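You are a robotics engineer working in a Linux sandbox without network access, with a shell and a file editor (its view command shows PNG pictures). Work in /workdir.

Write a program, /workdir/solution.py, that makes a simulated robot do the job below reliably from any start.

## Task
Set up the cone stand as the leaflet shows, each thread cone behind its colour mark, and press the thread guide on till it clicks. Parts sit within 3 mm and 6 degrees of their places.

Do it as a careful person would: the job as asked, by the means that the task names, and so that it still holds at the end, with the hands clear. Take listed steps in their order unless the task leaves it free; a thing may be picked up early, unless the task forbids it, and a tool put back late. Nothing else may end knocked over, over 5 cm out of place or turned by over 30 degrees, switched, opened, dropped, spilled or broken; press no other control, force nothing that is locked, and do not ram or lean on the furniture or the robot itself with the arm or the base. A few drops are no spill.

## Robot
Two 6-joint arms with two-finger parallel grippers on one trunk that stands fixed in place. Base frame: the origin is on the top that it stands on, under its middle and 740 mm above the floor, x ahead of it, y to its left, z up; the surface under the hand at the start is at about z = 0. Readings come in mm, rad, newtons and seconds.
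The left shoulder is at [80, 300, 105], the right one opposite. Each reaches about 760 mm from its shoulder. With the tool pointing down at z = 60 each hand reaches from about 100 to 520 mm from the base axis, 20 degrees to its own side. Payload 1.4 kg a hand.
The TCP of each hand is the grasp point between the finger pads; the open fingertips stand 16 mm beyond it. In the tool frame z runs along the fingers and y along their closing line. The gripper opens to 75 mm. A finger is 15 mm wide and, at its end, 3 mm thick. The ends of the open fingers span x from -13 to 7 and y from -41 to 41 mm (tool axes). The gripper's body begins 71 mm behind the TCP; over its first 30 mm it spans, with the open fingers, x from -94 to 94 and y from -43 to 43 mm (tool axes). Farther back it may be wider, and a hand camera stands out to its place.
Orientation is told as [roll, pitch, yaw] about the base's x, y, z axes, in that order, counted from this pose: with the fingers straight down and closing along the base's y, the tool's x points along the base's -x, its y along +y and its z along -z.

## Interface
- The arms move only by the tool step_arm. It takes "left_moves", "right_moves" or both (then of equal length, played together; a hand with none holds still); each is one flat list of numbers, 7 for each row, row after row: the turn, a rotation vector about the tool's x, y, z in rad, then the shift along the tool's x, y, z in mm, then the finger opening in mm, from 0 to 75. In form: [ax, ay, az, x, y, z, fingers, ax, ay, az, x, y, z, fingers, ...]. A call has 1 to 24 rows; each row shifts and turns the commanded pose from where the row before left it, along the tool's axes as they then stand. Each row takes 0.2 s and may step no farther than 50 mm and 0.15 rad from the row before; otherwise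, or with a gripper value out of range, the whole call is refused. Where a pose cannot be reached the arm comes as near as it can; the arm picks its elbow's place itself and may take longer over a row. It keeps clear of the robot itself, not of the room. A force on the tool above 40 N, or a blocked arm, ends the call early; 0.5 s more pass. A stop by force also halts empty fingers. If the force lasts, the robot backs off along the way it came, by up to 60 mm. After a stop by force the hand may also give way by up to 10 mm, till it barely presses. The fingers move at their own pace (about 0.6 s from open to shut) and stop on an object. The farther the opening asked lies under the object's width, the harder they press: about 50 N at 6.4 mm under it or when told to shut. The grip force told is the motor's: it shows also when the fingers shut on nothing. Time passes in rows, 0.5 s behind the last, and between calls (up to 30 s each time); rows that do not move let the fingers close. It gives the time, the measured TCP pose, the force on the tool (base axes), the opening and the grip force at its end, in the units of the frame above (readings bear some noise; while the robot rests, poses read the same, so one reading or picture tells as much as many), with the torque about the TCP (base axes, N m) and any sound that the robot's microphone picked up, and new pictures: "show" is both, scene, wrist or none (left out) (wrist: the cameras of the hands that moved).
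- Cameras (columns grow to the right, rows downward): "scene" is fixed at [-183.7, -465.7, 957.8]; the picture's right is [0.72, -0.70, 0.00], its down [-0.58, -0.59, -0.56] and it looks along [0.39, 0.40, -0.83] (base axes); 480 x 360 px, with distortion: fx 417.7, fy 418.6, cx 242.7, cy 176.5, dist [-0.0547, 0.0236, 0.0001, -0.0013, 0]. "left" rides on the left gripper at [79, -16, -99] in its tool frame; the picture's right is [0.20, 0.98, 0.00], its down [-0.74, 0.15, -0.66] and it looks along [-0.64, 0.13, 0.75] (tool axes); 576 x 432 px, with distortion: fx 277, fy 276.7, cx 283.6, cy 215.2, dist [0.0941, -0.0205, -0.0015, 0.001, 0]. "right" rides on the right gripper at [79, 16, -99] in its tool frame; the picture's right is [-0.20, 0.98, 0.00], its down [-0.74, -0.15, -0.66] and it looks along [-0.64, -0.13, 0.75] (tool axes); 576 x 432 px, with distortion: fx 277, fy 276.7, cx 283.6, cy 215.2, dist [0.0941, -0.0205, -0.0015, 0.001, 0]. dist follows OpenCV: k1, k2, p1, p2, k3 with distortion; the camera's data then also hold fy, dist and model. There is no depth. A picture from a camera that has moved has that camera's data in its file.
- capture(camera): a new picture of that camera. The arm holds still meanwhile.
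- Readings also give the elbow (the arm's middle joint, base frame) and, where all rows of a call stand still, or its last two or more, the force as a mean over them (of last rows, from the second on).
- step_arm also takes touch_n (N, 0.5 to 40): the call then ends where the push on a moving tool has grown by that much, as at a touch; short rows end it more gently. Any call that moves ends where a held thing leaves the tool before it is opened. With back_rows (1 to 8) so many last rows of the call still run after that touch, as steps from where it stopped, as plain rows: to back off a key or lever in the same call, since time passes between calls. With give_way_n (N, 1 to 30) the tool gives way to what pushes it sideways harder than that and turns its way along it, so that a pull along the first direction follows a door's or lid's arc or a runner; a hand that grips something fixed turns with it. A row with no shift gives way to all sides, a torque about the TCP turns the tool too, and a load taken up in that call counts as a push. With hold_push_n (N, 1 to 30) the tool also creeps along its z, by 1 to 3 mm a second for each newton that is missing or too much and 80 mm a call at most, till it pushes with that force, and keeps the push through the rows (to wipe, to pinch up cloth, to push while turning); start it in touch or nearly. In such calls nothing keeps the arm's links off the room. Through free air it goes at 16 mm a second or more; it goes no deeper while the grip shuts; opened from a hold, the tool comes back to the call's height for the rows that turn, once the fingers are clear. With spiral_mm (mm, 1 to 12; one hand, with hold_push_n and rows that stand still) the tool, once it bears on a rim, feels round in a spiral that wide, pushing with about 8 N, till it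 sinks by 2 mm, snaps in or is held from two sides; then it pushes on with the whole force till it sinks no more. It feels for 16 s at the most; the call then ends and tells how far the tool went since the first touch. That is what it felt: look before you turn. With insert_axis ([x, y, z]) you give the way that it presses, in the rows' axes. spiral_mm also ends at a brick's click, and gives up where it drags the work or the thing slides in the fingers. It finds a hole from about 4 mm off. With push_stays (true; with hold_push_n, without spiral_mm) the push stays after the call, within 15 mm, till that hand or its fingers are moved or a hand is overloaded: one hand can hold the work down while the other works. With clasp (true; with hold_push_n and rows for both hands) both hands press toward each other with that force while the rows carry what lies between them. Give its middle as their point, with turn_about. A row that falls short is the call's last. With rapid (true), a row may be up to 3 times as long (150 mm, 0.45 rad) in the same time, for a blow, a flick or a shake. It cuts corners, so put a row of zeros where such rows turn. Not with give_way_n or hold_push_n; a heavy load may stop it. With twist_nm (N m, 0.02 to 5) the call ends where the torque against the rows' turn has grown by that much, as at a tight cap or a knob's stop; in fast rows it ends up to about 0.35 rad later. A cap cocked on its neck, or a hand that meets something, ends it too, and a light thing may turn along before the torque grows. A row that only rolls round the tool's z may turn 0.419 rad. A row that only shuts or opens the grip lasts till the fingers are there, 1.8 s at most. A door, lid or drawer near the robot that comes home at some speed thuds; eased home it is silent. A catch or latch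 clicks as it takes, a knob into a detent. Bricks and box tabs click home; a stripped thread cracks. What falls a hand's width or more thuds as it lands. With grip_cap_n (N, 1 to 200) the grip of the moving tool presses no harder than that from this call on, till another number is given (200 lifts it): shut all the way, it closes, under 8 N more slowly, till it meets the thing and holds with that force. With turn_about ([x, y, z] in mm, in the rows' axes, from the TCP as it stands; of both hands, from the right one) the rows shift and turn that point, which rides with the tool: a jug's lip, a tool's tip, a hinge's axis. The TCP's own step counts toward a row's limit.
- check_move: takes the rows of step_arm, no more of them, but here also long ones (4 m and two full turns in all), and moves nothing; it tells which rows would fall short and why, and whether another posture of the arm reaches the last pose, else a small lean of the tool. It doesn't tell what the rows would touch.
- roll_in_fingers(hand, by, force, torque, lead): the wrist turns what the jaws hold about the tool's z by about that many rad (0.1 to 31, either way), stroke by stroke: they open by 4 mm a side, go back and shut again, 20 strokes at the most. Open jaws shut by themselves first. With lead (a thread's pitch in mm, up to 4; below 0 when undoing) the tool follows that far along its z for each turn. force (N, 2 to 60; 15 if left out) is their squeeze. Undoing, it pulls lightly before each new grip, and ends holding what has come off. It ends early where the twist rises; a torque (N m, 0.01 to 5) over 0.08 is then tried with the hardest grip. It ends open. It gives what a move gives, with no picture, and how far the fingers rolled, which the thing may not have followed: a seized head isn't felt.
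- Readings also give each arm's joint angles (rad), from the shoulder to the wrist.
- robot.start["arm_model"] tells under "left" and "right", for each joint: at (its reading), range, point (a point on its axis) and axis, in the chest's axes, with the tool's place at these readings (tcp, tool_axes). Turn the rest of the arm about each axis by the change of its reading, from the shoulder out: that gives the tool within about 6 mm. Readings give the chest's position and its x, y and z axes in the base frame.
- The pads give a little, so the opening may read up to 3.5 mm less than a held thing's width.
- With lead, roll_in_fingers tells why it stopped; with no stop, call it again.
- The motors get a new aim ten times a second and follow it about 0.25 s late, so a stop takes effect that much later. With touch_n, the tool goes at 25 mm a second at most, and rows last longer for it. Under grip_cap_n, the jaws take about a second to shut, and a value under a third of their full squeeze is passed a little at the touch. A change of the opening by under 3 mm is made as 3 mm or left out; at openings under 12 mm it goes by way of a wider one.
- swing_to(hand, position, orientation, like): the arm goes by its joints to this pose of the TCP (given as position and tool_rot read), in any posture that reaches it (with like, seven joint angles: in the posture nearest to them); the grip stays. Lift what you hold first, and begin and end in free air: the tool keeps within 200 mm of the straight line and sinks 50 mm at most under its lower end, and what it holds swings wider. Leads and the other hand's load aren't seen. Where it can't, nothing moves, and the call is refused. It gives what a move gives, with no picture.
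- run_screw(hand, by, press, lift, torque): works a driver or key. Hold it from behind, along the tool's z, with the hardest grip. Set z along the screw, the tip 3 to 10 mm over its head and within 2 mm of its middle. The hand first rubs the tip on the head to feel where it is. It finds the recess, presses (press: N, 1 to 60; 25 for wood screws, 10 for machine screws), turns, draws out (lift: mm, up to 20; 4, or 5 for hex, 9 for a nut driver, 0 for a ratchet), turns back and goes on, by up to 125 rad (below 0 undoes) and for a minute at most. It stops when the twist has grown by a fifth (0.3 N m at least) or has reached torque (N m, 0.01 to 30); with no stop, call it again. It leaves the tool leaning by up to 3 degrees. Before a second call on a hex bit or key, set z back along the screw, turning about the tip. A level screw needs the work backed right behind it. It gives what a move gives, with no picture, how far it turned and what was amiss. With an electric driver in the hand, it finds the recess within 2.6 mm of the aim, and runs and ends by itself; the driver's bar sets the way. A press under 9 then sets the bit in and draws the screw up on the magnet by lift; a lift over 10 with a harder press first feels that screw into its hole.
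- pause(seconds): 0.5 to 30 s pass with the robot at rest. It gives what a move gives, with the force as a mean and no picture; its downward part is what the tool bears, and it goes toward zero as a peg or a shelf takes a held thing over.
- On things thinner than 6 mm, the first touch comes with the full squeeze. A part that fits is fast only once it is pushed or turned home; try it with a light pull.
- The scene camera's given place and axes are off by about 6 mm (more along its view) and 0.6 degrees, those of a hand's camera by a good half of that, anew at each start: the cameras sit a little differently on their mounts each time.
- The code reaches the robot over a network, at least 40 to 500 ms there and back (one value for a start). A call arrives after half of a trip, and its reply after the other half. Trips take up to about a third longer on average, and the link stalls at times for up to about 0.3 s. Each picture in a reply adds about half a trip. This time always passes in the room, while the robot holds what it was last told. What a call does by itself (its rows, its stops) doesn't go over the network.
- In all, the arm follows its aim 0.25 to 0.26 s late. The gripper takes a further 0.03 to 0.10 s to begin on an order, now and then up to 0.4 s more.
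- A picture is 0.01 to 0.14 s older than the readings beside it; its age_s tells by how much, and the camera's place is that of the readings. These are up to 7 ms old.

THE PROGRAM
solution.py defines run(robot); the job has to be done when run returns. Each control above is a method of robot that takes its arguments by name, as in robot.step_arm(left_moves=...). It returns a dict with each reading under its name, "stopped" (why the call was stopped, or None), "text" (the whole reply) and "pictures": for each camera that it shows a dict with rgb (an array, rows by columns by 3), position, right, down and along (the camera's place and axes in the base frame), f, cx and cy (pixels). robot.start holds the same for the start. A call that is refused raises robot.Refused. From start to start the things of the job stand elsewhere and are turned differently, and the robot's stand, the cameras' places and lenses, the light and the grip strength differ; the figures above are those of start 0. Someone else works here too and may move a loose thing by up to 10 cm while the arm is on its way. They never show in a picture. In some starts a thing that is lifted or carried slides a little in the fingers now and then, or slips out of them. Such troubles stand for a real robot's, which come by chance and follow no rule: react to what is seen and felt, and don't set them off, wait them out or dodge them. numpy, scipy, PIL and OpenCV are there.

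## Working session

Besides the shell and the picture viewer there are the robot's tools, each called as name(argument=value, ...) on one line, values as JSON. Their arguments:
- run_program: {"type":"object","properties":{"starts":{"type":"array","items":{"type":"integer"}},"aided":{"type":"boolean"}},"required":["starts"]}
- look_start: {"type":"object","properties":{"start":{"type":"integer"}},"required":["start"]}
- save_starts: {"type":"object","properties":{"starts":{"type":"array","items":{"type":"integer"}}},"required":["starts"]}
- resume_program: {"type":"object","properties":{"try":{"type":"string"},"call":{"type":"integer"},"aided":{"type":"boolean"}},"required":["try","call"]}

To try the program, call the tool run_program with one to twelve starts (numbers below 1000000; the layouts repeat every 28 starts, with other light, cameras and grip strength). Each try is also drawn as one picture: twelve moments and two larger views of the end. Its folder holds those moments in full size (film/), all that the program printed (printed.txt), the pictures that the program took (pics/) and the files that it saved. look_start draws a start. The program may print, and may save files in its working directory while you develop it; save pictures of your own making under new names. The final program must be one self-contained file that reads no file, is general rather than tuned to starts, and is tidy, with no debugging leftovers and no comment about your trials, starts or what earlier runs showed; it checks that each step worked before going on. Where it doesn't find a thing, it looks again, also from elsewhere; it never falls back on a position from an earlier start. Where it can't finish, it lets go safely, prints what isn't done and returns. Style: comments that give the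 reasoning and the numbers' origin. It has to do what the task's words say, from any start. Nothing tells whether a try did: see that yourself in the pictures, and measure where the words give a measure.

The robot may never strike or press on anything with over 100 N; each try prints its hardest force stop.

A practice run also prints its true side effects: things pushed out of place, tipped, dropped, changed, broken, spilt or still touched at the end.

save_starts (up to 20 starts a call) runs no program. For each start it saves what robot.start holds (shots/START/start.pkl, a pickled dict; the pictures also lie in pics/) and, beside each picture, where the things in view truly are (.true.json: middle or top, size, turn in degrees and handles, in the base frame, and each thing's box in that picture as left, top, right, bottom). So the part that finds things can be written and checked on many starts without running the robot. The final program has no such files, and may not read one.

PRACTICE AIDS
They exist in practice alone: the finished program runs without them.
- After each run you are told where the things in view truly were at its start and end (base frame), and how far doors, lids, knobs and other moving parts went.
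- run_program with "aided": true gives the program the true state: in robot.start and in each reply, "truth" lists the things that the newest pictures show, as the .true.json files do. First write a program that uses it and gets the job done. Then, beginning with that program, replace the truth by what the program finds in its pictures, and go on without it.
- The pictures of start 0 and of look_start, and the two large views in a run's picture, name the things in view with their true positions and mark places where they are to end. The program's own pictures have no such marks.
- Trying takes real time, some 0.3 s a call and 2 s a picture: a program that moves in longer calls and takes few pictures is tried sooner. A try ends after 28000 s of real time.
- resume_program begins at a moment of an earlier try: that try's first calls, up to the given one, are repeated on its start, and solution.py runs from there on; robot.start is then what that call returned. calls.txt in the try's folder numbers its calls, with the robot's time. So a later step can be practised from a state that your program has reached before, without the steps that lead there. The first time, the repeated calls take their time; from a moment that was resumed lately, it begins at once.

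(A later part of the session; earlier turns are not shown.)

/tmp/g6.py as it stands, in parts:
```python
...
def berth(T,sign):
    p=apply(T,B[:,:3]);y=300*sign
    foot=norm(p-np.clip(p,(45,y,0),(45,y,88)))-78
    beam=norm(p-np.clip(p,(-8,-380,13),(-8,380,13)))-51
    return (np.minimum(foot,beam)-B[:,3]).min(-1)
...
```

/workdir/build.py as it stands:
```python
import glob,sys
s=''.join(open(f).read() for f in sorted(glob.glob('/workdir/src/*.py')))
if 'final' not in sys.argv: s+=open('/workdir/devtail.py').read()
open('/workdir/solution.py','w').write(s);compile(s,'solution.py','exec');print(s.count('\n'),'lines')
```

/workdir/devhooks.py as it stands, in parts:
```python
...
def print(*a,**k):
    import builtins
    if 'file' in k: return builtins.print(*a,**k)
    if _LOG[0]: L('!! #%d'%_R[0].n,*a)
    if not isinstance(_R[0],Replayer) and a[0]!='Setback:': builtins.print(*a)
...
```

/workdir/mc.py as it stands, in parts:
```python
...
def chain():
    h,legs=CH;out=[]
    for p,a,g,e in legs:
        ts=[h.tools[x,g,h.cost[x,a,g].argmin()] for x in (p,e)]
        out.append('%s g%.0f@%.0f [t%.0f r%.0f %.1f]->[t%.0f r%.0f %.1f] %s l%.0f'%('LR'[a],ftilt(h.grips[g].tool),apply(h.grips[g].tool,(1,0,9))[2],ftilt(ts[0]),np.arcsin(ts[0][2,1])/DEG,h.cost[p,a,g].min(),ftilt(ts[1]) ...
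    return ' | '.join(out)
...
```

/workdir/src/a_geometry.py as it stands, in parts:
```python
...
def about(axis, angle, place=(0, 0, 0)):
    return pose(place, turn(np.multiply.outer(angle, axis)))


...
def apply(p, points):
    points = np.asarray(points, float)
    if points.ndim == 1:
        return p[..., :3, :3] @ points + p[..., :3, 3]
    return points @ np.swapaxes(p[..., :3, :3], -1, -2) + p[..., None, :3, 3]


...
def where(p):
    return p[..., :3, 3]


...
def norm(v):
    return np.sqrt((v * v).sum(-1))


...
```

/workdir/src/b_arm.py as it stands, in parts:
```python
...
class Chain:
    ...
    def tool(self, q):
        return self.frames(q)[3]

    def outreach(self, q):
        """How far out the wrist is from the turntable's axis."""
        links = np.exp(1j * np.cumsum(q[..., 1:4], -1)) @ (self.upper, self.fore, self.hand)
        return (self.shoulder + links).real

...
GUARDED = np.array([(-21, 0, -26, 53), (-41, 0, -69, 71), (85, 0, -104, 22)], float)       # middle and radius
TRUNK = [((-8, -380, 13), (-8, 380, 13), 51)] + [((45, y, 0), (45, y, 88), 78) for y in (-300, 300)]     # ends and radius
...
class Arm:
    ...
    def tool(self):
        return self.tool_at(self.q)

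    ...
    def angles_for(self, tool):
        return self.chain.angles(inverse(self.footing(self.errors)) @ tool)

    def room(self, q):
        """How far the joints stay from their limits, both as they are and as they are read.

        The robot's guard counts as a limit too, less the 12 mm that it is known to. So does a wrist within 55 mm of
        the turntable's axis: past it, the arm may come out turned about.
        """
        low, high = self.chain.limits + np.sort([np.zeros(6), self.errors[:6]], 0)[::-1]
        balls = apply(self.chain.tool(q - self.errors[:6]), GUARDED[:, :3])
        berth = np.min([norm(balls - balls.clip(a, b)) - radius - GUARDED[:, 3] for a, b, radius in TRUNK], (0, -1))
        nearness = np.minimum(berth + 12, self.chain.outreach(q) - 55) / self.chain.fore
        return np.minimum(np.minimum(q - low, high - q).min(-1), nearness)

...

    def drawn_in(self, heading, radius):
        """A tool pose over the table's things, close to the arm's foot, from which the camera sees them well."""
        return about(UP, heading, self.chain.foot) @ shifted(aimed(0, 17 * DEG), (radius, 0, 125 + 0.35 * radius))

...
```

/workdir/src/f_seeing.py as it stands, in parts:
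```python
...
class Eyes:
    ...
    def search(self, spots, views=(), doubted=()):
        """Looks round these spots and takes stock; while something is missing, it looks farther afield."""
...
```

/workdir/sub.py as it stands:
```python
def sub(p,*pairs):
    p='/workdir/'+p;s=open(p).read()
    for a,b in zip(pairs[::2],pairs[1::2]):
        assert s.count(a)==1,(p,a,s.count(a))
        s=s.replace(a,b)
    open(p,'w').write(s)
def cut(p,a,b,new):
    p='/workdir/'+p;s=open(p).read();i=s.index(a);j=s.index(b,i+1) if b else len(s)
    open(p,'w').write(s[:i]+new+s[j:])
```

```bash
cd /workdir && cat devtail.py devhooks.py drill1.py; cat fake.py; cat mc.py
```

```text
# ======== development harness (never part of the final file)
import pickle as _pk, time as _tm, os as _os, json as _js, traceback as _tb
np.set_printoptions(suppress=True,precision=1,linewidth=250)
_LOG=[None]
def L(*a):
    print(*a,file=_LOG[0],flush=True)
class Recorder:
    def __init__(s,robot,n=0):
        s.t0=_tm.time();s.r=robot;s.start=robot.start;s.Refused=robot.Refused;s.n=n;s.f=open('calls.pkl','wb');s.truth={};s.keep(None,{},robot.start)
    def keep(s,m,k,r):
        d=dict(r);d['pictures']={c:{a:b for a,b in p.items() if a!='rgb'} for c,p in (r.get('pictures') or {}).items()}
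        _pk.dump((s.n,m,k,d),s.f);s.f.flush()
    def __getattr__(s,m):
        def call(**k):
            if _tm.time()-s.t0>_CFG.get('secs',3000): raise Enough
            r=getattr(s.r,m)(**k);s.n+=1;s.keep(m,k,r);_note(s.n,m,k,r);return r
        return call
class Replayer:
    class Refused(Exception): pass
    def __init__(s,run):
        s.run=run;s.calls=[];f=open(run+'/calls.pkl','rb')
        try:
            while 1: s.calls.append(_pk.load(f))
        except EOFError: pass
        import glob as _g
        fs=sorted(_g.glob(run+'/pics/*.png'),key=lambda f:int(f.split('/')[-1].split('_')[0]));s.file={}
        for c in ('scene','left','right'):
            for n,f in zip([n for n,m,k,d in s.calls if c in d['pictures']],[f for f in fs if f.endswith(c+'.png')]): s.file[n,c]=f
        s.i=0;s.n=s.calls[0][0];s.start=s.load(0)
    def load(s,i):
        n,m,k,d=s.calls[i]
        for c,p in d['pictures'].items(): p['rgb']=cv2.imread(s.file[n,c])[...,::-1].copy()
        return d
    def __getattr__(s,m):
        def call(**k):
            s.i+=1
            if s.i>=len(s.calls) or s.calls[s.i][1]!=m or set(k)!=set(s.calls[s.i][2]) or k.get('camera')!=s.calls[s.i][2].get('camera'): raise SystemExit('replay diverges at %d'%s.i)
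            s.n=s.calls[s.i][0];r=s.load(s.i);_note(s.n,m,k,r);return r
        return call
_R=[None];_TRUTH=[]
def _note(n,m,k,r):
    _TRUTH[:]=r.get('truth') or _TRUTH
    if m=='capture': return
    h='left' if 'left_moves' in k or k.get('hand')=='left' else 'right'
    o={a:b for a,b in k.items() if 'moves' not in a};rows=np.reshape(k.get(h+'_moves',[0]*7),(-1,7))
    extra=[l for l in r['text'].split('\n') if any(w in l.lower() for w in('sound','click','thud','short','slid','heard'))]
    if _CFG.get('calls') or (r['stopped'] and 'as was asked' not in r['stopped'] and 'grip_cap_n' not in o) or extra: L('  #%d %s %dr'%(n,h[0],len(rows)),np.round(r[h+'_position'],1),'F',r[h+'_force'],'w',r[h+'_opening'],r[h+'_gripper_force'],o or '',(r['stopped'] or '')[:110],*[e[:200] for e in extra])
_CFG={}
def overlay(views,things,others,name):
    ims=[]
    for v in views[:3]:
        im=cv2.resize((255*(v.rgb/255)**.8*(.7+.3*v.free[...,None])).astype(np.uint8),None,fx=2,fy=2,interpolation=cv2.INTER_CUBIC)
        ts=things if v is views[0] else _fit([v],[Thing(t.kind,t.place,VIEW_DOUBT) for t in things],others,(4,2))
        for t in ts:
            e=Edges(v,t.kind.outlines,t.place,t.kind.screens(v,t.place,[(o.kind,o.place) for o in [*ts,*others] if o is not t]));off,seen=e.measure(2)
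            for p,ok in zip(e.pixels,seen&(abs(off)<.9)): cv2.circle(im,tuple(np.round(((p+.5)*2-.5)*8).astype(int)),11,(0,255,0) if ok else (255,0,0),-1,cv2.LINE_AA,3)
        ims.append(im[::-1,::-1])
    cv2.imwrite(name,np.hstack(ims)[...,::-1],[cv2.IMWRITE_JPEG_QUALITY,88])
def brief(t): return '%s %s y%.1f l%.1f s%.2f n%d'%(t.kind.name,where(t.place).round(1),yaw_of(t.place)/DEG,lean_of(t.place)/DEG,t.support,t.count)
_fit=fit;_FITS=[]
def fit(views,things,others=(),*a,**k):
    out=_fit(views,things,others,*a,**k)
    for t in out: t.made=(views,out,[Thing(o.kind,o.place) for o in others])
    if _CFG.get('fits'): L('     fit@%d v%d'%(_R[0].n,len(views)),' | '.join(brief(t) for t in out))
    return out
def show(t,tag=''):
    if _CFG.get('draw') and hasattr(t,'made'):
        _os.makedirs(_CFG.get('dir','ov'),exist_ok=True);overlay(*t.made,'%s/%03d_%s%s.jpg'%(_CFG.get('dir','ov'),_R[0].n,t.kind.name.replace(' ','_'),tag))
def after(cls,name,f):
    g=getattr(cls,name)
    def h(*a,**k):
        t=_tm.process_time();r=g(*a,**k);f(r,_tm.process_time()-t,*a,**k);return r
    setattr(cls,name,h)
exec(open('/workdir/devhooks.py').read())
_run=run
def run(robot):
    _CFG.update(_js.load(open('/workdir/devcfg.json')));_LOG[0]=open('dev.log','w')
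    _js.dump(dict(_CFG),open('cfg.json','w'));_R[0]=Recorder(robot,_CFG.get('resume',[0,0])[1]);t=_tm.time()
    try: devrun(_R[0])
    except Exception: L(_tb.format_exc());print(_tb.format_exc()[-100:])
    L('real %.0f s cpu %.0f s calls %d'%(_tm.time()-t,_tm.process_time(),_R[0].n))
def zoom(views,t,others=(),size=300,refit=True):
    ims=[]
    for v in views:
        th=_fit([v],[Thing(t.kind,t.place,VIEW_DOUBT)],others,(4,2,2))[0] if refit and v is not views[0] else t
        c=v.pixels(v.local(apply(th.place,np.vstack(t.kind.cores))));m=(c.min(0)+c.max(0))/2;k=size/(np.ptp(c,axis=0).max()*1.35)
        M=np.array([[-k,0,size/2+k*m[0]],[0,-k,size/2+k*m[1]]]);im=cv2.warpAffine((255*(v.rgb/255)**.6*(.7+.3*v.free[...,None])).astype(np.uint8),M,(size,size),flags=cv2.INTER_CUBIC)
        e=Edges(v,t.kind.outlines,th.place,t.kind.screens(v,th.place,[(o.kind,o.place) for o in others if o is not t]));off,seen=e.measure(2)
        for p,ok in zip(e.pixels@M[:,:2].T+M[:,2],seen&(abs(off)<.9)): cv2.circle(im,tuple(np.round(p*8).astype(int)),12,(0,255,0) if ok else (255,0,0),-1,cv2.LINE_AA,3)
        ims.append(im[...,::-1])
    return ims
def _cal(r,t,self,view,landmark,seen):
    if _CFG.get('cal') or self.cuts: L('cal #%d %s'%(_R[0].n,view.arm.side[0]),brief(seen),'-> cost %.0f'%self.cost,self.cuts or '',where(landmark.place).round(1),'%.1fs'%t)
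    self.n=getattr(self,'n',0)+1;_CFG['calinfo']='%d sightings cost %.0f'%(self.n,self.cost)
after(Calibration,'add',_cal)
after(Eyes,'sight',lambda r,t,self,view,kind,*a:None if r or kind.round else L('no sight #%d'%_R[0].n,kind.name,'%.1fs'%t))
after(Scene,'way',lambda r,t,self,arm,goal:L('  way',arm.side,'none' if r is None else len(r),'%.1fs'%t) if r is None or t>4 else None)
after(Eyes,'survey',lambda r,t,self:L('survey #%d'%_R[0].n,_CFG['calinfo'],'mounts',*['%.2f'%a.mount_support for a in self.scene.arms],*[a.errors[:6]/DEG for a in self.scene.arms]))
def _stock(r,t,self,views,*a):
    L('stock #%d %d views %.0fs missing'%(_R[0].n,len(views),t),[k.name for k in r])
    L('   ','; '.join('%s %s l%.0f'%(t.kind.name.replace('thread ','').replace('cone h','h').replace('felt ',''),apply(t.place,t.kind.middle).round().astype(int),lean_of(t.place)/DEG)+(' s%.2f'%t.support if t.support else '') for t in self.scene.things if t.seat is None))
after(Eyes,'take_stock',_stock)
after(Eyes,'confirm',lambda r,t,self,views,thing:None if r else L('  GONE',thing.kind.name,where(thing.place).round(),brief(_LAST[0][1][0])))
_measure=Eyes.measure;_LAST=[None]
def measure(self,views,thing,with_stand=False):
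    self.scene.update();before=[t.place for t in [self.scene.stand]*with_stand+[thing]];tag='';_LAST[0]=None;_LAST[1:]=[]
    try: r=_measure(self,views,thing,with_stand);_LAST[0]=r.made;return r
    except Trouble: tag=' FAIL';raise
    finally:
        vs,out,others=_LAST[0];out=[out[0]]*with_stand+[out[-1]];tag+=' SLIPFIT'*(len(_LAST)>2)
        L('  see #%d v%d'%(_R[0].n,len(views)),' | '.join('%s d%s %.1fdeg s%.2f n%d'%(t.kind.name.split()[-1],(where(t.place)-where(b)).round(1),norm(step_between(b,t.place)[:3])/DEG,t.support,t.count) for t,b in zip(out,before)),
          'rel %s %s'%((lambda d:(where(d).round(1),(d[:2,2]/DEG).round(1)))(inverse(out[0].place)@out[1].place)) if len(out)==2 else 'at %s'%where(out[0].place).round(1),tag)
        if _CFG.get('draw'): show(out[-1])
Eyes.measure=measure
_fit2=fit
def fit(views,things,others=(),*a,**k):
    out=_fit2(views,things,others,*a,**k);_LAST[0]=out[0].made;_LAST[1:]=_LAST[1:3]+[1];return out
after(Job,'set_down',lambda r,t,self,arm,tool:L('  set down #%d'%_R[0].n,where(tool).round()))
def _tilt(tool): return np.degrees(np.arccos(-tool[2,2]))
after(Job,'choose',lambda r,t,self,things:None if not things else L('  NO ROUTE',[x.kind.name for x in things][:3]) if r is None else L('== #%d %.0fs'%(_R[0].n,max(a.reply['clock'] for a in self.arms)),r[0].kind.name,where(r[0].place).round(),'->',where(r[1].offset),r[2].arm.side,'cost %.1f'%r[2].cost,'tilt %.0f'%_tilt(r[2].take),'' if r[2].last else 'RELAY %s'%where(r[2].give).round(),'%.1fs'%t))
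after(Arm,'approach',lambda r,t,self,goal,*a:L('  appr #%d short %.1f'%(_R[0].n,r),'miss',(where(self.tool)-where(goal)).round(1),(step_between(goal,self.tool)[:3]/DEG).round(1),'F',self.reply[self.side+'_force']))
after(Arm,'sink',lambda r,t,self,depth,*a,**k:L('  sink #%d %.1f of %.1f'%(_R[0].n,r,depth),'F',self.reply[self.side+'_force']))
after(Arm,'fingers',lambda r,t,self,o,**k:L('  grip #%d'%_R[0].n,self.width,self.reply[self.side+'_gripper_force']) if k else None)
after(Job,'post_watcher',lambda r,t,self,*a:L('  watcher',r,'%.1fs'%t))
after(Job,'enter',lambda r,t,self,*a:None if r else L('  NOT ENTERED'))
after(Eyes,'fills',lambda r,t,self,views,thing:None if r else L('  NOT FILLED',thing.kind.name))
after(Arm,'press',lambda r,t,self,*a:L('  press #%d'%_R[0].n,self.heard))
def print(*a,**k):
    import builtins
    if 'file' in k: return builtins.print(*a,**k)
    if _LOG[0]: L('!! #%d'%_R[0].n,*a)
    if not isinstance(_R[0],Replayer) and a[0]!='Setback:': builtins.print(*a)
def _kinds(job): return {k.name:k for k in [PAD,HOLDER,MAST,GUIDE,TRAY,CONE_TRAY,REST,LEAFLET,*CONES.values(),base(job.colours)]}
def snapshot(job):
    sc=job.scene
    d=dict(start={k:v for k,v in _CFG['start'].items() if k!='pictures'},colours=job.colours,walls=sc.walls,setbacks=sc.setbacks,floor=sc.floor,mit=sc.mast_in_tray,things=[(t.kind.name,t.place,t.seat) for t in sc.things],
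      arms=[dict({k:getattr(a,k) for k in('errors','mount','given_mount','mount_support','opening','reading','width','reply')},load=sc.things.index(a.load) if a.load else None,grip=a.grip and a.grip.__dict__) for a in job.arms])
    for a in d['arms']: a['reply']={k:v for k,v in a['reply'].items() if k!='pictures'}
    _os.makedirs('snap',exist_ok=True);_pk.dump(d,open('snap/%d.pkl'%_R[0].n,'wb'))
def restore(robot,path):
    d=_pk.load(open(path,'rb'));_CFG['start']=d['start'];real=robot.start;mm=Eyes.measure_mount;Eyes.measure_mount=lambda *a:None
    robot.start=dict(d['start'],pictures={s:dict(position=(0,0,0),right=X,down=Y,along=UP) for s in('left','right')});job=Job(robot);robot.start=real;Eyes.measure_mount=mm
    sc=job.scene;job.colours=d['colours'];sc.walls=d['walls'];sc.floor=d['floor'];sc.setbacks=d.get('setbacks',[]);sc.mast_in_tray=d.get('mit',any(n=='mast' and s is None and lean_of(p)<.05 and p[2,3]<14 for n,p,s in d['things']));K=_kinds(job)
    for n,p,s in d['things']: t=Thing(K[n],p);t.seat=s;sc.things.append(t)
    sc.stand=[t for t in sc.things if t.kind.name=='base'][0]
    for a,x in zip(job.arms,d['arms']):
        a.__dict__.update(x);a.load=None if x['load'] is None else sc.things[x['load']]
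        if x['grip']: a.grip=Grip.__new__(Grip);a.grip.__dict__.update(x['grip'])
    return job
_advance=Job.advance
class Enough(BaseException): pass
def advance(self):
    if not isinstance(_R[0],Replayer): snapshot(self)
    _CFG['count']=_CFG.get('count',0)+1
    if _CFG['count']>_CFG.get('limit',999): raise Enough
    _advance(self)
Job.advance=advance
_regain=Job.regain
def regain(self):
    if _CFG.pop('fresh',0): return
    _CFG['troubles']=_CFG.get('troubles',0)+1
    if _CFG['troubles']>_CFG.get('most',6): raise Enough
    _regain(self)
Job.regain=regain
_press=Job.press_guide
def press_guide(self):
    if not isinstance(_R[0],Replayer): snapshot(self)
    _press(self)
Job.press_guide=press_guide
def devrun(robot):
    global Job
    _CFG['start']=robot.start;J=Job
    try:
        if _CFG.get('resume'):
            import glob as _g
            run_,n=_CFG['resume'];job=restore(robot,_g.glob('/workdir/runs/%s*/snap/%d.pkl'%(run_,n))[0]);robot.n=n
            _CFG['fresh']=1;exec(_CFG.get('code',''),dict(globals(),job=job,robot=robot));Job=lambda r:job
        _run(robot)
    except Enough: L('limit reached')
    finally: Job=J
def dump_measure(self,views,things):
    sc=self.scene;sc.update();_os.makedirs(_CFG.get('mdir','meas'),exist_ok=True)
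    d=dict(n=_R[0].n,colours=_CFG['job'].colours,views=[dict({k:v for k,v in v.__dict__.items() if k not in('arm','rgb','free')},side=v.arm.side,free=cv2.imencode('.png',v.free)[1]) for v in views],
      things=[(t.kind.name,t.place,t.seat) for t in sc.things],asked=[sc.things.index(t) for t in things],setbacks=[],
      arms=[dict({k:getattr(a,k) for k in('errors','mount','given_mount','mount_support','opening','reading','width')},reply={},load=sc.things.index(a.load) if a.load else None,grip=a.grip and a.grip.__dict__) for a in sc.arms],walls=sc.walls,floor=sc.floor,start={k:v for k,v in _CFG['start'].items() if k!='pictures'})
    _pk.dump(d,open('%s/%03d.pkl'%(_CFG.get('mdir','meas'),_R[0].n),'wb'))
_m2=Eyes.measure
def measure2(self,views,thing,with_stand=False):
    if not _CFG.get('nodump'): dump_measure(self,views,[self.scene.stand]*with_stand+[thing])
    return _m2(self,views,thing,with_stand)
Eyes.measure=measure2
after(Eyes,'picture',lambda r,t,*a:setattr(r,'n',_R[0].n))
after(Job,'__init__',lambda r,t,self,robot:_CFG.update(job=self))
# ---- recovery drills (practice only): a shortened job in which parts are let go on the way
def drill(job):
    cfg=_CFG['drill'];rs=np.random.default_rng(int(abs(_CFG['start']['left_position'][2])*1000+abs(_CFG['start']['right_position'][0])*10))
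    k=0
    while True:
        try: _os.makedirs('/tmp/drill_%s/%d'%(cfg['id'],k));break
        except FileExistsError: k+=1
    plan=cfg['plans'][k%len(cfg['plans'])];L('DRILL',k,plan);keep=[SPINDLES[i] for i in plan.get('spindles',[int(rs.integers(4))])]+[0];todo=list(plan.get('drop',[]));skip=set()
    def open_seats():
        on_pad,on_mast=PLATE_TOP+8,PLATE_TOP+MAST_LENGTH-GUIDE.depth
        steps=[[(PAD,u,PLATE_TOP) for u in SPINDLES],[(HOLDER,u,on_pad) for u in SPINDLES],[(CONES[c],u,on_pad) for c,u in zip(job.colours,SPINDLES)],[(MAST,0,PLATE_TOP)],[(GUIDE,0,on_mast)]]
        job.scene.update()
        for step in steps:
            e=[Seat(kind,job.scene.stand,pose((u,0,z))) for kind,u,z in step if u in keep and kind not in skip and not any(t.seat is not None and abs(t.seat[0,3]-u)<1 for t in job.scene.of(kind))]
            if e: return e
        return []
    job.open_seats=open_seats;go=job.go;choose=job.choose;tries={}
    def go2(arm,tool):
        name=arm.load and arm.load.kind.name.split()[-1]
        if name in todo:
            todo.remove(name);job.eyes.park(job.scene.other(arm));path=job.scene.way(arm,arm.angles_for(tool))
            if path is not None:
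                arm.follow(path[:max(2,int(len(path)*rs.uniform(.3,.9)))]);job.scene.update();L('DROP',name,'at',apply(arm.load.place,arm.load.kind.middle).round())
                o=arm.opening;arm.fingers(arm.width+(22 if name=='pad' else 16));arm.fingers(arm.opening);arm.fingers(o);raise Trouble('drill')
        go(arm,tool)
    def choose2(things):
        kinds={s.kind for s in open_seats()};whole=any(t.kind is GUIDE for t in things) and len(things)==len([t for t in job.scene.things if isinstance(t.kind,Part) and t.seat is None])
        if HOLDER in kinds and 'holder' in plan.get('drop',[]) and 'holder' not in todo and HOLDER not in tries:
            odd=[t for t in job.scene.of(HOLDER) if t.seat is None and (lean_of(t.place)>45*DEG or t is job.eyes.__dict__.get('odd'))]
            if odd: job.eyes.odd=odd[0];things=[t for t in things if t is odd[0]]
        r=choose(things)
        if whole and r is None:
            kind=open_seats()[0].kind;tries[kind]=tries.get(kind,0)+1
            if tries[kind]>1 and kind not in (MAST,GUIDE): L('GIVEN UP',kind.name);skip.add(kind);return choose(things)
            if tries[kind]>1: L('GIVEN UP',kind.name);raise Enough
        return r
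    job.go=go2;job.choose=choose2;exec(plan.get('code',''),dict(globals(),job=job))
after(Job,'__init__',lambda r,t,self,robot:drill(self) if _CFG.get('drill') else None)
def _truth(r,t,self,views,*a):
    if _CFG.get('drill'): L('    truth:','; '.join('%s %s l%s'%(x['name'].replace('thread ','').replace('cone h','h').replace('felt ',''),np.round(x.get('centre',[0])).astype(int),x.get('tilt')) for x in _ALL.values() if 'shirt' not in x['name'] and 'board' not in x['name']));_ALL.clear()
_ALL={}
after(Eyes,'take_stock',_truth)
after(Eyes,'picture',lambda r,t,*a:_ALL.update({(x['name'],*(np.round(np.array(x.get('centre',[0]))/8) if 'pad' in x['name'] or 'holder' in x['name'] else ())):x for x in _TRUTH}))
after(Job,'get_clear',lambda *a:_ALL.clear())
import json,time
far="GUIDE.grips=[g for g in GUIDE.grips if g.cost==2.5]\n"
blind="""pw=job.post_watcher
job.post_watcher=lambda arm,seat,*a:False if seat.kind.name.split()[-1] in %r else pw(arm,seat,*a)
for k in CONES.values(): k.grips=[g for g in k.grips if abs(np.arctan2(-g.tool[2,0],-g.tool[2,2])/DEG-48)<1 or g.cost]
"""
flat="HOLDER.grips=[g for g in HOLDER.grips if np.arctan2(-g.tool[2,0],-g.tool[2,2])/DEG>39]\n"
plans=[dict(drop=['holder','mast'])]*6+[dict(drop=['holder','cone','mast'],spindles=[1,2])]*2+[dict(code=far+blind%(('cone',),),spindles=[0,1,2]),dict(code=blind%(('cone','holder','guide','pad'),)+flat,spindles=[1,2]),dict(drop=['holder','cone','guide']),dict(code=far+blind%(('mast',),),drop=['holder'])]
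for p in plans: compile(p.get('code',''),'x','exec')
json.dump(dict(draw=1,most=14,secs=3000,drill=dict(id=int(time.time()),plans=plans)),open('devcfg.json','w'))
# runs the job's logic on a perfect robot, from a snapshot
exec(open("/workdir/lib.py").read())
exec(open('/workdir/devtail.py').read())
_LOG[0]=sys.stdout;_CFG.update(dir='/workdir/v/ov',nodump=1)
class Fake(Replayer):
    def __init__(s): s.n=0;s.start=None;s.rows=0
    def step_arm(s,**k):
        s.n+=1;r=dict(stopped=None,clock=s.rows*.2)
        for a in s.job.arms:
            p,w=a.reading,a.width
            for row in np.reshape(k.get(a.side+'_moves',[]),(-1,7)): p=nudged(p,row[:6]);w=row[6];s.rows+=1
            if 'grip_cap_n' in k and a.side+'_moves' in k: w=s.want
            elif a.load: w=a.width
            r.update({a.side+'_position':where(p),a.side+'_tool_rot':Rotation.from_matrix((p@inverse(DOWNWARD))[:3,:3]).as_euler('xyz'),a.side+'_opening':w,a.side+'_gripper_force':20.*bool(a.load),a.side+'_force':[0,0,0]})
        return r
def fakejob(f):
    R=_R[0]=Fake();job=R.job=restore(R,f);job.eyes.picture=lambda arm:job.scene.update();job.eyes.fills=lambda *a:True
    job.eyes.measure=lambda v,t,*a:(job.scene.update(),setattr(t,'place',shifted(t.place,max(0,-np.vstack(t.solids())[:,2].min())*UP)),t)[2];job.eyes.search=lambda *a,**k:None
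    return job
_pick=Job.pick
def pick(self,arm,thing,grip,tool): _R[0].want=thing.kind.shut or grip.width;_pick(self,arm,thing,grip,tool)
Job.pick=pick
Arm.press=lambda self,done:setattr(self,'heard','snap')
_L=L
def L(*a):
    if not ' '.join(map(str,a[:2])).startswith(('  appr','  sink','  grip','  watcher True')): _L(*a)
if __name__=='__main__' and sys.argv[0]=='fake.py':
  for run in sys.argv[1:]:
    f=min(glob.glob('/workdir/runs/%s*/snap/*.pkl'%run),key=lambda f:int(f.split('/')[-1][:-4]));job=fakejob(f);L(run)
    for k in range(4):
        try: job.work();job.leave();break
        except Trouble as t: L('!!',t)
    L(job.report())
import sys
ARGS=sys.argv[1:];sys.argv=['x']
exec(open('fake.py').read())
def snaps(d): return sorted(glob.glob(d+'/snap/*.pkl'),key=lambda f:int(f.split('/')[-1][:-4]))
def stage(d,name):
    out=[]
    for f in snaps(d):
        s=pickle.load(open(f,'rb'))
        if any(a['load'] is not None for a in s['arms']): continue
        n=sum(x[2] is not None for x in s['things']);k={'pad':(0,4),'holder':(4,8),'cone':(8,12),'mast':(12,13),'guide':(13,14)}[name]
        if k[0]<=n<k[1]: out.append(f)
    return out
def scatter(rs,name,stance,dirs,wide=90):
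  while 1:
    fs=stage(dirs[rs.integers(len(dirs))],name)
    if not fs: continue
    f=fs[rs.integers(len(fs))];job=fakejob(f);sc=job.scene;seats=job.open_seats()
    pairs=[(t,s) for s in seats for t in sc.of(s.kind) if t.seat is None]
    if not pairs: continue
    t,seat=pairs[rs.integers(len(pairs))];u=rs.uniform()
    for k in range(30):
        p=(where(t.place)*u+where(seat.place)*(1-u)+rs.normal(size=3)*wide)*(1,1,0)
        st=t.kind.stances[stance] if stance<len(t.kind.stances) else about(X,np.pi,42*UP)
        place=shifted(about(UP,rs.uniform(0,6.3))@st,p)
        if -30<p[0]<650 and Obstacles(sc.fixtures([t])+sc.walls).gap([apply(place,s)[None] for s in t.kind.solids])[0]>0:
            t.place=place;return f,job,t,seat
DIRS=sorted(glob.glob('/workdir/runs/024_*'))
if ARGS and ARGS[0]=='route':
    name,stance,n=ARGS[1],int(ARGS[2]),int(ARGS[3]);rs=np.random.default_rng(1);bad=[];costs=[];t0=time.time()
    for k in range(n):
        f,job,t,seat=scatter(rs,name,stance,DIRS);leg=job.scene.route(t,seat.place)
        if leg: costs.append(leg.cost)
        else:
            h=Holds(job.scene,t,np.array([t.place,seat.place]));r=np.isfinite(h.cost[0]).sum();h.check(0,0);h.check(0,1)
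            near=min(((Obstacles(x.solids()).gap([s[None] for s in t.solids()])[0],x.kind.name) for x in job.scene.things if x is not t))
            bad.append('%s %s ax%.0f reach %d clear %d near %.0f %s'%(f.split('start')[1].replace('/snap','')[:-4],apply(t.place,t.kind.middle)[:2].round(),np.arctan2(*t.place[1::-1,2 if stance or name=='mast' else 0])/DEG,r,np.isfinite(h.cost[0]).sum(),*near))
    L(name,stance,'no route',len(bad),'of',n,'costs',np.percentile(costs,(25,50,75,95)).round(),'%.1fs each'%((time.time()-t0)/n))
    for b in bad[:int(ARGS[4]) if ARGS[4:] else 12]: L('   ',b)
def chains():
    src=open('/workdir/src/e_plans.py').read();i=src.index('class Holds');exec(src[i:].replace('_, a, g, end = legs[0]','_, a, g, end = legs[0];CH[:]=[self,legs]'),globals())
CH=[]
def ftilt(t): return np.arctan2(-t[2,0],-t[2,2])/DEG
def chain():
    h,legs=CH;out=[]
    for p,a,g,e in legs:
        ts=[h.tools[x,g,h.cost[x,a,g].argmin()] for x in (p,e)]
        out.append('%s g%.0f@%.0f [t%.0f r%.0f %.1f]->[t%.0f r%.0f %.1f] %s l%.0f'%('LR'[a],ftilt(h.grips[g].tool),apply(h.grips[g].tool,(1,0,9))[2],ftilt(ts[0]),np.arcsin(ts[0][2,1])/DEG,h.cost[p,a,g].min(),ftilt(ts[1]),np.arcsin(ts[1][2,1])/DEG,h.cost[e,a,g].min(),apply(h.places[e],h.kind.middle)[:2].round(),lean_of(h.places[e])/DEG))
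    return ' | '.join(out)
if ARGS and ARGS[0]=='chain':
    chains();name,stance,n=ARGS[1],int(ARGS[2]),int(ARGS[3]);rs=np.random.default_rng(1)
    for k in range(n):
        f,job,t,seat=scatter(rs,name,stance,DIRS);leg=job.scene.route(t,seat.place)
        L(apply(t.place,t.kind.middle)[:2].round(),'ax%.0f'%(np.arctan2(*t.place[1::-1,2])/DEG),leg and chain())
```

```bash
cd /workdir && cat lib.py; cat /tmp/g6.py; cat sub.py; ls runs | cut -d_ -f1 | uniq -c | tr '\n' ' '; ls runs | grep '^02[4-7]' | tr '\n' ' '
```

```text
import glob,pickle,json,sys,time
for _f in sorted(glob.glob('/workdir/src/*.py')): exec(compile(open(_f).read(),_f,'exec'))
np.set_printoptions(suppress=True,precision=2,linewidth=180)
exec(open('/workdir/lib.py').read())
B=np.array([(-21, 0, -26, 53), (-41, 0, -69, 71), (85, 0, -104, 22)],float)
def berth(T,sign):
    p=apply(T,B[:,:3]);y=300*sign
    foot=norm(p-np.clip(p,(45,y,0),(45,y,88)))-78
    beam=norm(p-np.clip(p,(-8,-380,13),(-8,380,13)))-51
    return (np.minimum(foot,beam)-B[:,3]).min(-1)
rows=[]
for f in sorted(glob.glob('/workdir/runs/02[4578]*/calls.pkl')):
    h=open(f,'rb')
    try:
        while 1:
            n,m,k,d=pickle.load(h)
            if m!='step_arm': continue
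            s='left' if 'left_moves' in k else 'right'
            T=pose(d[s+'_position'],Rotation.from_euler('xyz',d[s+'_tool_rot']).as_matrix())@DOWNWARD
            rows.append((f.split('/')[-2],n,berth(T,1 if s=='left' else -1),'meet the robot' in d['text'],'grip_cap_n' in k,d[s+'_position'],d[s+'_opening']))
    except EOFError: pass
b=np.array([r[2] for r in rows]);m=np.array([r[3] for r in rows]);g=np.array([r[4] for r in rows])
for lo,hi in ((-99,-20),(-20,-10),(-10,-5),(-5,0),(0,5),(5,10),(10,20),(20,30),(30,999)):
    k=(b>=lo)&(b<hi);print(lo,hi,k.sum(),'meet',(k&m).sum(),'grips',(k&g).sum())
seen=set()
for r in rows:
    if r[4] and r[2]<12 and (r[0],r[1]-1) not in seen: print(r[0],r[1],'%.0f'%r[2],r[5],r[6]);seen.add((r[0],r[1]))
print([(r[0][2:],r[1],round(r[2])) for r in rows if r[3] and r[2]>5])
def sub(p,*pairs):
    p='/workdir/'+p;s=open(p).read()
    for a,b in zip(pairs[::2],pairs[1::2]):
        assert s.count(a)==1,(p,a,s.count(a))
        s=s.replace(a,b)
    open(p,'w').write(s)
def cut(p,a,b,new):
    p='/workdir/'+p;s=open(p).read();i=s.index(a);j=s.index(b,i+1) if b else len(s)
    open(p,'w').write(s[:i]+new+s[j:])
      1 002       1 004       3 005       1 006       1 007       1 008       1 009       1 010       3 011       2 012       1 013       1 014       1 015       1 016       1 017       1 018       1 019       1 020       1 021       1 022       6 023      12 024      12 025      11 026      11 027      12 028       1 029       4 030 024_start0 024_start10 024_start11 024_start12 024_start13 024_start15 024_start22 024_start4 024_start5 024_start6 024_start7 024_start9 025_start120 025_start126 025_start128 025_start129 025_start130 025_start131 025_start132 025_start133 025_start135 025_start136 025_start138 025_start139 026_start140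 026_start142 026_start143 026_start144 026_start145 026_start146 026_start147 026_start149 026_start150 026_start151 026_start153 027_start168 027_start170 027_start171 027_start173 027_start174 027_start175 027_start177 027_start178 027_start179 027_start180 027_start181 
```

```bash
cd /workdir && export OMP_NUM_THREADS=1 && python3 build.py && time python3 fake.py 027_start168 2>&1 | cut -c1-150 | grep -v '^  set\|^  press'
```

```text
2125 lines
027_start168
== #2 1s felt pad [159. 195.  12.] -> [132.   0.  12.] right cost 1.4 tilt 18  0.4s
== #27 50s felt pad [235. 346.  12.] -> [54.  0. 12.] left cost 1.0 tilt 12  0.4s
  watcher False 1.1s
== #50 89s felt pad [159. 349.  12.] -> [-54.   0.  12.] left cost 1.8 tilt 5  0.0s
== #75 135s felt pad [159. 272.  12.] -> [-132.    0.   12.] left cost 2.7 tilt 5  0.1s
== #100 184s cone holder [235. 270.   7.] -> [132.   0.  20.] left cost 0.6 tilt 25  0.1s
  watcher False 0.7s
== #123 225s cone holder [266. 204.   5.] -> [54.  0. 20.] left cost 2.2 tilt 41  0.2s
== #144 260s cone holder [351. 351.   6.] -> [-54.   0.  20.] left cost 0.0 tilt 6  0.1s
== #168 305s cone holder [357. 288.   1.] -> [-132.    0.   20.] left cost 0.0 tilt 8  0.1s
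== #193 350s yellow thread cone [ 280. -342.    7.] -> [-132.    0.   20.] right cost 0.0 tilt 18  0.1s
== #217 393s green thread cone [ 223. -466.    8.] -> [-54.   0.  20.] right cost 0.0 tilt 18  0.1s
== #242 443s red thread cone [ 314. -431.    7.] -> [54.  0. 20.] right cost 0.0 tilt 18  0.1s
== #267 492s blue thread cone [ 189. -375.    8.] -> [132.   0.  20.] right cost 0.5 tilt 18  0.1s
== #291 538s mast [310. 195.   8.] -> [ 0.  0. 12.] right cost 1.3 tilt 50  0.2s
== #317 591s thread guide [278. -14.   9.] -> [  0.   0. 190.] left cost 0.7 tilt 32  0.1s
  watcher False 0.6s
Done.
real	0m20.547s
user	0m20.182s
sys	0m0.170s
```

```bash
cd /workdir && export OMP_NUM_THREADS=1 && python3 /tmp/g6.py | cut -c1-400; grep '^==' runs/027_start168/dev.log | head -5
```

```text
-99 -20 95 meet 49 grips 0
-20 -10 47 meet 28 grips 0
-10 -5 55 meet 25 grips 2
-5 0 43 meet 1 grips 8
0 5 72 meet 0 grips 3
5 10 71 meet 7 grips 4
10 20 280 meet 3 grips 16
20 30 329 meet 0 grips 30
30 999 19945 meet 0 grips 801
024_start0 104 -9 [170.6, 354.8, 33.1] 49.6
024_start0 146 -2 [171.9, 272.2, 31.9] 50.0
024_start0 221 4 [242.7, 268.4, 40.8] 32.0
025_start128 148 4 [223.5, 252.6, 30.2] 48.0
025_start129 150 -5 [224.7, 258.1, 26.3] 48.4
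025_start130 121 -6 [224.5, 228.2, 28.5] 49.3
025_start130 147 0 [224.8, 302.8, 27.7] 49.6
027_start168 67 12 [169.9, 359.9, 31.7] 48.4
027_start168 158 -3 [172.6, 273.3, 31.7] 49.0
027_start168 234 6 [243.5, 268.2, 40.2] 31.9
028_start140 67 -2 [172.5, 272.5, 32.0] 50.2
028_start146 68 7 [191.7, 260.0, 32.4] 46.6
028_start147 173 -4 [230.7, 307.2, 30.9] 31.7
[('4_start0', 514, 5), ('5_start129', 538, 14), ('5_start130', 107, 9), ('5_start131', 115, 5), ('7_start181', 518, 8), ('8_start149', 501, 17), ('8_start151', 95, 15), ('8_start153', 220, 8), ('8_start153', 395, 8), ('8_start154', 846, 10)]
== #58 210s felt pad [159. 349.  12.] -> [132.   0.  12.] left cost 5.9 tilt 5 RELAY [443. 330.  19.] 0.2s
== #80 268s felt pad [159. 195.  12.] -> [132.   0.  12.] right cost 1.0 tilt 24  0.2s
== #117 345s felt pad [235. 346.  12.] -> [54.  0. 12.] left cost 1.1 tilt 12  0.2s
== #149 411s felt pad [159. 272.  12.] -> [-54.   0.  12.] left cost 1.5 tilt 5  0.1s
== #185 477s felt pad [439. 330.   0.] -> [-132.    0.   12.] left cost 1.7 tilt 24  0.1s
```

```bash
cd /workdir && export OMP_NUM_THREADS=1 && cat > /tmp/e2.py <<'EOF'
exec(open('/workdir/sub.py').read())
cut('src/b_arm.py','    def room(self, q):','    def drawn_in','''    def berth(self, q):
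        """How far the hand is from where the robot's own guard would stop it; that is good to some 12 mm."""
        balls = apply(self.chain.tool(q - self.errors[:6]), GUARDED[:, :3])
        return np.min([norm(balls - balls.clip(a, b)) - radius - GUARDED[:, 3] for a, b, radius in TRUNK], (0, -1))

    def room(self, q):
        """How far the joints stay from their limits, both as they are and as they are read.

        Being well into the guard counts as a limit too. So does a wrist within 55 mm of the turntable's axis: past
        it, the arm may come out turned about.
        """
        low, high = self.chain.limits + np.sort([np.zeros(6), self.errors[:6]], 0)[::-1]
        nearness = np.minimum(self.berth(q) + 20, self.chain.outreach(q) - 55) / self.chain.fore
        return np.minimum(np.minimum(q - low, high - q).min(-1), nearness)

    def strain(self, tool, margin=0.025):
        """A cost for the posture at these tool poses; infinite where they are out of reach."""
        q = self.angles_for(tool)
        room = self.room(q)
        cost = np.maximum(0, 1 - room / 0.2) ** 2 + 4 * np.maximum(0, 1 - room / 0.07) ** 2
        cost += 0.2 * q[..., 4] ** 2 + 0.05 * q[..., 5] ** 2 + np.maximum(0, -2 - self.berth(q)) / 2
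        return np.where(room > margin, cost, np.inf)

''')
EOF
python3 /tmp/e2.py && python3 build.py && mkdir -p /tmp/fk && 
R="024_start0 024_start10 024_start11 024_start12 024_start13 024_start15 024_start22 024_start4 024_start5 024_start6 024_start7 024_start9 025_start120 025_start126 025_start128 025_start129 025_start130 025_start131 025_start132 025_start133 025_start135 025_start136 025_start138 025_start139 027_start168 027_start170 027_start171"
sed 's#/workdir/src/#/workdir/bak/src8b/#' lib.py > /tmp/lib8.py; sed 's#/workdir/lib.py#/tmp/lib8.py#; s#sys.argv\[0\]==.fake.py.#1#' fake.py > /tmp/fake8.py; ls bak/src8b
(timeout 570 python3 fake.py $R > /tmp/fk/new.txt 2>&1 &) ; timeout 570 python3 /tmp/fake8.py $R > /tmp/fk/old.txt 2>&1; sleep 5; tail -n 3 /tmp/fk/*.txt | cut -c1-200
```

```text
2128 lines
a_geometry.py
b_arm.py
c_vision.py
d_things.py
e_plans.py
f_seeing.py
g_job.py
==> /tmp/fk/new.txt <==
    ~~~~~~~~~~~^^
  File "<string>", line 71, in regain
Enough

==> /tmp/fk/old.txt <==
    ~~~~~~~~~~~^^
  File "<string>", line 71, in regain
Enough
```

```bash
cd /workdir && for f in old new; do echo $f; grep -v '^  set\|^  press\|^  watcher' /tmp/fk/$f.txt | grep -v '^==' | cut -c1-150 | uniq -c | head -70; done
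```

```text
old
      1 024_start0
      1 Done.
      1 024_start10
      1 Done.
      1 024_start11
      1 Done.
      1 024_start12
      1   NO ROUTE ['yellow thread cone', 'green thread cone', 'blue thread cone']
      1 !! no cone holder is to be seen that can be brought to its place
      1   NO ROUTE ['yellow thread cone', 'green thread cone', 'blue thread cone']
      1 !! no cone holder is to be seen that can be brought to its place
      1   NO ROUTE ['yellow thread cone', 'green thread cone', 'blue thread cone']
      1 !! no cone holder is to be seen that can be brought to its place
      1 Traceback (most recent call last):
      1   File "/tmp/fake8.py", line 31, in <module>
      1     try: job.work();job.leave();break
      1          ~~~~~~~~^^
      1   File "/workdir/bak/src8b/g_job.py", line 306, in work
      1     self.regain()
      1     ~~~~~~~~~~~^^
      1   File "<string>", line 71, in regain
      1 Enough
new
      1 024_start0
      1 Done.
      1 024_start10
      1 Done.
      1 024_start11
      1 Done.
      1 024_start12
      1   NO ROUTE ['yellow thread cone', 'green thread cone', 'blue thread cone']
      1 !! no cone holder is to be seen that can be brought to its place
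      1   NO ROUTE ['yellow thread cone', 'green thread cone', 'blue thread cone']
      1 !! no cone holder is to be seen that can be brought to its place
      1   NO ROUTE ['yellow thread cone', 'green thread cone', 'blue thread cone']
      1 !! no cone holder is to be seen that can be brought to its place
      1 Traceback (most recent call last):
      1   File "/workdir/fake.py", line 31, in <module>
      1     try: job.work();job.leave();break
      1          ~~~~~~~~^^
      1   File "/workdir/src/g_job.py", line 315, in work
      1     self.regain()
      1     ~~~~~~~~~~~^^
      1   File "<string>", line 71, in regain
      1 Enough
```

```bash
cd /workdir && export OMP_NUM_THREADS=1 && sed -i 's/job=fakejob(f);L(run)/job=fakejob(f);L(run);_CFG["troubles"]=0/; s/for k in range(4):/for k in range(2):/' fake.py && sed 's#/workdir/lib.py#/tmp/lib8.py#; s#sys.argv\[0\]==.fake.py.#1#' fake.py > /tmp/fake8.py
R="024_start13 024_start15 024_start22 024_start4 024_start5 024_start6 024_start7 024_start9 025_start120 025_start126 025_start128 025_start129 025_start130 025_start131 025_start132 025_start133 025_start135 025_start136 025_start138 025_start139 027_start168 027_start170 027_start171 027_start180"
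(timeout 570 python3 fake.py $R >> /tmp/fk/new.txt 2>&1 &) ; timeout 570 python3 /tmp/fake8.py $R >> /tmp/fk/old.txt 2>&1; sleep 5
cat > /tmp/fkc.py <<'EOF'
import re,sys
def rd(f):
    d={};k=None
    for l in open(f):
        if re.match(r'\d+_start',l): k=l.strip();d[k]=dict(c=[],r=0,w=0,t=0,end='')
        elif l.startswith('=='): d[k]['c'].append(float(re.search(r'cost ([\d.]+)',l)[1]));d[k]['r']+='RELAY' in l
        elif 'watcher False' in l: d[k]['w']+=1
        elif l.startswith('!!'): d[k]['t']+=1
        elif l.startswith(('Done','Not')): d[k]['end']=l[:8].strip()
    return d
a,b=rd('/tmp/fk/old.txt'),rd('/tmp/fk/new.txt')
for k in a:
    print(k,*['| sum %.0f max %.1f relays %d nowatch %d trouble %d %s'%(sum(x['c']),max(x['c']),x['r'],x['w'],x['t'],x['end']) for x in (a[k],b.get(k)) if x and x['c']])
EOF
python3 /tmp/fkc.py
```

```text
024_start0 | sum 11 max 2.5 relays 0 nowatch 2 trouble 0 Done. | sum 12 max 2.3 relays 0 nowatch 3 trouble 0 Done.
024_start10 | sum 7 max 1.9 relays 0 nowatch 0 trouble 0 Done. | sum 7 max 1.9 relays 0 nowatch 0 trouble 0 Done.
024_start11 | sum 13 max 4.7 relays 1 nowatch 0 trouble 0 Done. | sum 13 max 4.7 relays 1 nowatch 0 trouble 0 Done.
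024_start12 | sum 6 max 2.1 relays 0 nowatch 0 trouble 3  | sum 6 max 2.1 relays 0 nowatch 0 trouble 3 
024_start13 | sum 9 max 1.9 relays 0 nowatch 0 trouble 0 Done. | sum 10 max 1.9 relays 0 nowatch 0 trouble 0 Done.
024_start15 | sum 9 max 2.7 relays 0 nowatch 0 trouble 0 Done. | sum 9 max 2.7 relays 0 nowatch 0 trouble 0 Done.
024_start22 | sum 10 max 2.3 relays 0 nowatch 0 trouble 0 Done. | sum 10 max 2.3 relays 0 nowatch 0 trouble 0 Done.
024_start4 | sum 10 max 2.5 relays 0 nowatch 0 trouble 0 Done. | sum 10 max 2.5 relays 0 nowatch 0 trouble 0 Done.
024_start5 | sum 8 max 1.4 relays 0 nowatch 0 trouble 0 Done. | sum 8 max 1.4 relays 0 nowatch 0 trouble 0 Done.
024_start6 | sum 8 max 2.1 relays 0 nowatch 0 trouble 0 Done. | sum 8 max 2.3 relays 0 nowatch 0 trouble 0 Done.
024_start7 | sum 7 max 2.1 relays 0 nowatch 0 trouble 0 Done. | sum 7 max 2.1 relays 0 nowatch 0 trouble 0 Done.
024_start9 | sum 16 max 8.1 relays 1 nowatch 1 trouble 0 Done. | sum 16 max 8.1 relays 1 nowatch 1 trouble 0 Done.
025_start120 | sum 13 max 3.7 relays 0 nowatch 0 trouble 0 Done. | sum 13 max 3.7 relays 0 nowatch 0 trouble 0 Done.
025_start126 | sum 8 max 2.0 relays 0 nowatch 0 trouble 0 Done. | sum 8 max 2.0 relays 0 nowatch 0 trouble 0 Done.
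025_start128 | sum 7 max 1.2 relays 0 nowatch 0 trouble 0 Done. | sum 7 max 1.2 relays 0 nowatch 0 trouble 0 Done.
025_start129 | sum 7 max 2.3 relays 0 nowatch 0 trouble 0 Done. | sum 7 max 2.3 relays 0 nowatch 0 trouble 0 Done.
025_start130 | sum 7 max 1.2 relays 0 nowatch 0 trouble 0 Done. | sum 7 max 1.2 relays 0 nowatch 0 trouble 0 Done.
025_start131 | sum 8 max 2.0 relays 0 nowatch 0 trouble 0 Done. | sum 8 max 2.0 relays 0 nowatch 0 trouble 0 Done.
025_start132 | sum 8 max 1.9 relays 0 nowatch 0 trouble 0 Done. | sum 8 max 1.9 relays 0 nowatch 0 trouble 0 Done.
025_start133 | sum 7 max 1.9 relays 0 nowatch 0 trouble 0 Done. | sum 7 max 2.0 relays 0 nowatch 0 trouble 0 Done.
025_start135 | sum 9 max 2.9 relays 0 nowatch 0 trouble 0 Done. | sum 9 max 2.9 relays 0 nowatch 0 trouble 0 Done.
025_start136 | sum 10 max 2.1 relays 0 nowatch 0 trouble 0 Done. | sum 10 max 2.2 relays 0 nowatch 0 trouble 0 Done.
025_start138 | sum 6 max 1.7 relays 0 nowatch 0 trouble 0 Done. | sum 6 max 1.7 relays 0 nowatch 0 trouble 0 Done.
025_start139 | sum 7 max 2.0 relays 0 nowatch 0 trouble 0 Done. | sum 7 max 2.0 relays 0 nowatch 0 trouble 0 Done.
027_start168 | sum 16 max 5.9 relays 1 nowatch 3 trouble 0 Done. | sum 17 max 6.0 relays 1 nowatch 2 trouble 0 Done.
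027_start170 | sum 8 max 2.4 relays 0 nowatch 0 trouble 0 Done. | sum 8 max 2.4 relays 0 nowatch 0 trouble 0 Done.
027_start171 | sum 10 max 3.5 relays 1 nowatch 0 trouble 0 Done. | sum 10 max 3.5 relays 1 nowatch 0 trouble 0 Done.
027_start180 | sum 10 max 3.6 relays 1 nowatch 0 trouble 0 Done. | sum 4 max 1.1 relays 0 nowatch 0 trouble 0 
```

```bash
cd /workdir && export OMP_NUM_THREADS=1 && for r in runs/027_*; do grep -A8 '^==.* mast' $r/dev.log | grep grip | tail -1; done | awk '{print $3}' | tr '\n' ' '; cat ml.py vs.py; grep -n 'stock\|truth\|DROP\|^!!' runs/028_start142/dev.log | cut -c1-260 | tail -22
```

```text
7.3 7.0 7.3 13.3 7.3 13.3 7.2 7.3 7.2 13.2 7.3 # loads saved measure calls
exec(open("/workdir/lib.py").read())
exec(open('/workdir/devtail.py').read())
_LOG[0]=sys.stdout;_CFG.update(nodump=1,dir='/workdir/v/ov')
_RP={}
def load(f):
    run=f.split('/meas')[0]
    if run not in _RP: _RP[run]=Replayer(run)
    R=_R[0]=_RP[run];d=pickle.load(open(f,'rb'));R.n=d['n'];job=restore(R,f);views=[]
    for x in d['views']:
        v=View.__new__(View);v.__dict__.update(x);v.free=cv2.imdecode(x['free'],0);v.arm=job.arms[x['side']=='right']
        v.rgb=cv2.GaussianBlur(cv2.imread(R.file[x['n'],x['side']])[...,::-1].astype(np.float32),(0,0),.6);views.append(v)
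    return job,views,[job.scene.things[k] for k in d['asked']]
def cases(pattern,test):
    for f in sorted(glob.glob('/workdir/runs/%s*/meas/*.pkl'%pattern)):
        d=pickle.load(open(f,'rb'))
        if test([d['things'][k][0] for k in d['asked']],d): yield f
def tag(f): return f.split('start')[1].replace('/meas/',':')[:-4]
# views of a run between two calls, with the scene of a snapshot
exec(open('/workdir/ml.py').read())
def views_of(run,snap,n0,n1):
    run=glob.glob('/workdir/runs/%s*'%run)[0];R=_R[0]=Replayer(run);job=restore(R,run+'/snap/%d.pkl'%snap);views=[]
    class Stub:
        def capture(s,camera): return s.r
    job.eyes.robot=st=Stub();job.eyes.measure_mount=lambda *a:None
    for i,(n,m,k,d) in enumerate(R.calls):
        if n>n1: break
        if m=='step_arm':
            for a in job.arms:
                if a.side+'_position' in d: a.note(d)
        if m=='capture' and n>=n0: st.r=R.load(i);R.n=n;views.append(job.eyes.picture(job.arms[k['camera']=='right']))
    return job,views
68:DROP mast at [379. -96. 259.]
70:!! #218 Setback: drill
72:stock #238 6 views 25s missing []
74:    truth: cone stand base [ 295 -176   42] l0; flat mast [423  27  13] l86; pad [277 247  19] l0; holder [ 293 -121   41] l0; yellow cone [ 392 -438   61] l0; pad [273 171  19] l0; holder [381 110  29] l0; green cone [ 294 -121   73] l0; pad [ 292 -122   1
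81:!! #251 Setback: the fingers did not shut on the mast
82:stock #274 6 views 1s missing []
84:    truth: cone stand base [ 295 -176   42] l0; flat mast [425  26  13] l86; pad [277 247  19] l0; holder [ 293 -121   41] l0; yellow cone [ 392 -438   61] l0; pad [273 171  19] l0; holder [381 110  29] l0; green cone [ 294 -121   73] l0; pad [ 292 -122   1
91:!! #286 Setback: the fingers did not shut on the mast
92:stock #310 6 views 1s missing []
94:    truth: cone stand base [ 295 -176   42] l0; flat mast [425  29  13] l86; pad [277 247  19] l0; holder [ 293 -121   41] l0; yellow cone [ 392 -438   61] l0; pad [273 171  19] l0; holder [381 110  29] l0; green cone [ 294 -121   73] l0; pad [ 292 -122   1
101:!! #324 Setback: the fingers did not shut on the mast
102:stock #344 6 views 1s missing []
104:    truth: cone stand base [ 295 -176   42] l0; flat mast [424  29  14] l86; pad [277 247  19] l0; holder [ 293 -121   41] l0; yellow cone [ 392 -438   61] l0; pad [273 171  19] l0; holder [381 110  29] l0; green cone [ 294 -121   73] l0; pad [ 292 -122   
113:!! #358 Setback: the fingers did not shut on the mast
114:stock #384 6 views 1s missing []
116:    truth: cone stand base [ 295 -176   42] l0; flat mast [428  29  14] l86; pad [277 247  19] l0; holder [ 293 -121   41] l0; yellow cone [ 392 -438   61] l0; pad [273 171  19] l0; holder [381 110  29] l0; green cone [ 294 -121   73] l0; pad [ 292 -122   
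124:!! #400 Setback: the fingers did not shut on the mast
125:stock #423 6 views 1s missing []
127:    truth: cone stand base [ 295 -176   42] l0; flat mast [422  32  14] l86; pad [277 246  19] l0; holder [ 293 -121   41] l0; yellow cone [ 392 -438   61] l0; pad [273 170  19] l0; holder [382 110  29] l0; green cone [ 294 -121   73] l0; pad [ 292 -122   
129:!! #423 Setback: no mast is to be seen that can be brought to its place
130:stock #439 3 views 1s missing []
132:    truth: cone stand base [ 295 -176   42] l0; flat mast [422  32  14] l86; pad [277 246  19] l0; holder [ 293 -121   41] l0; yellow cone [ 392 -438   61] l0; pad [273 170  19] l0; holder [382 110  29] l0; green cone [ 294 -121   73] l0; pad [ 292 -122   
```

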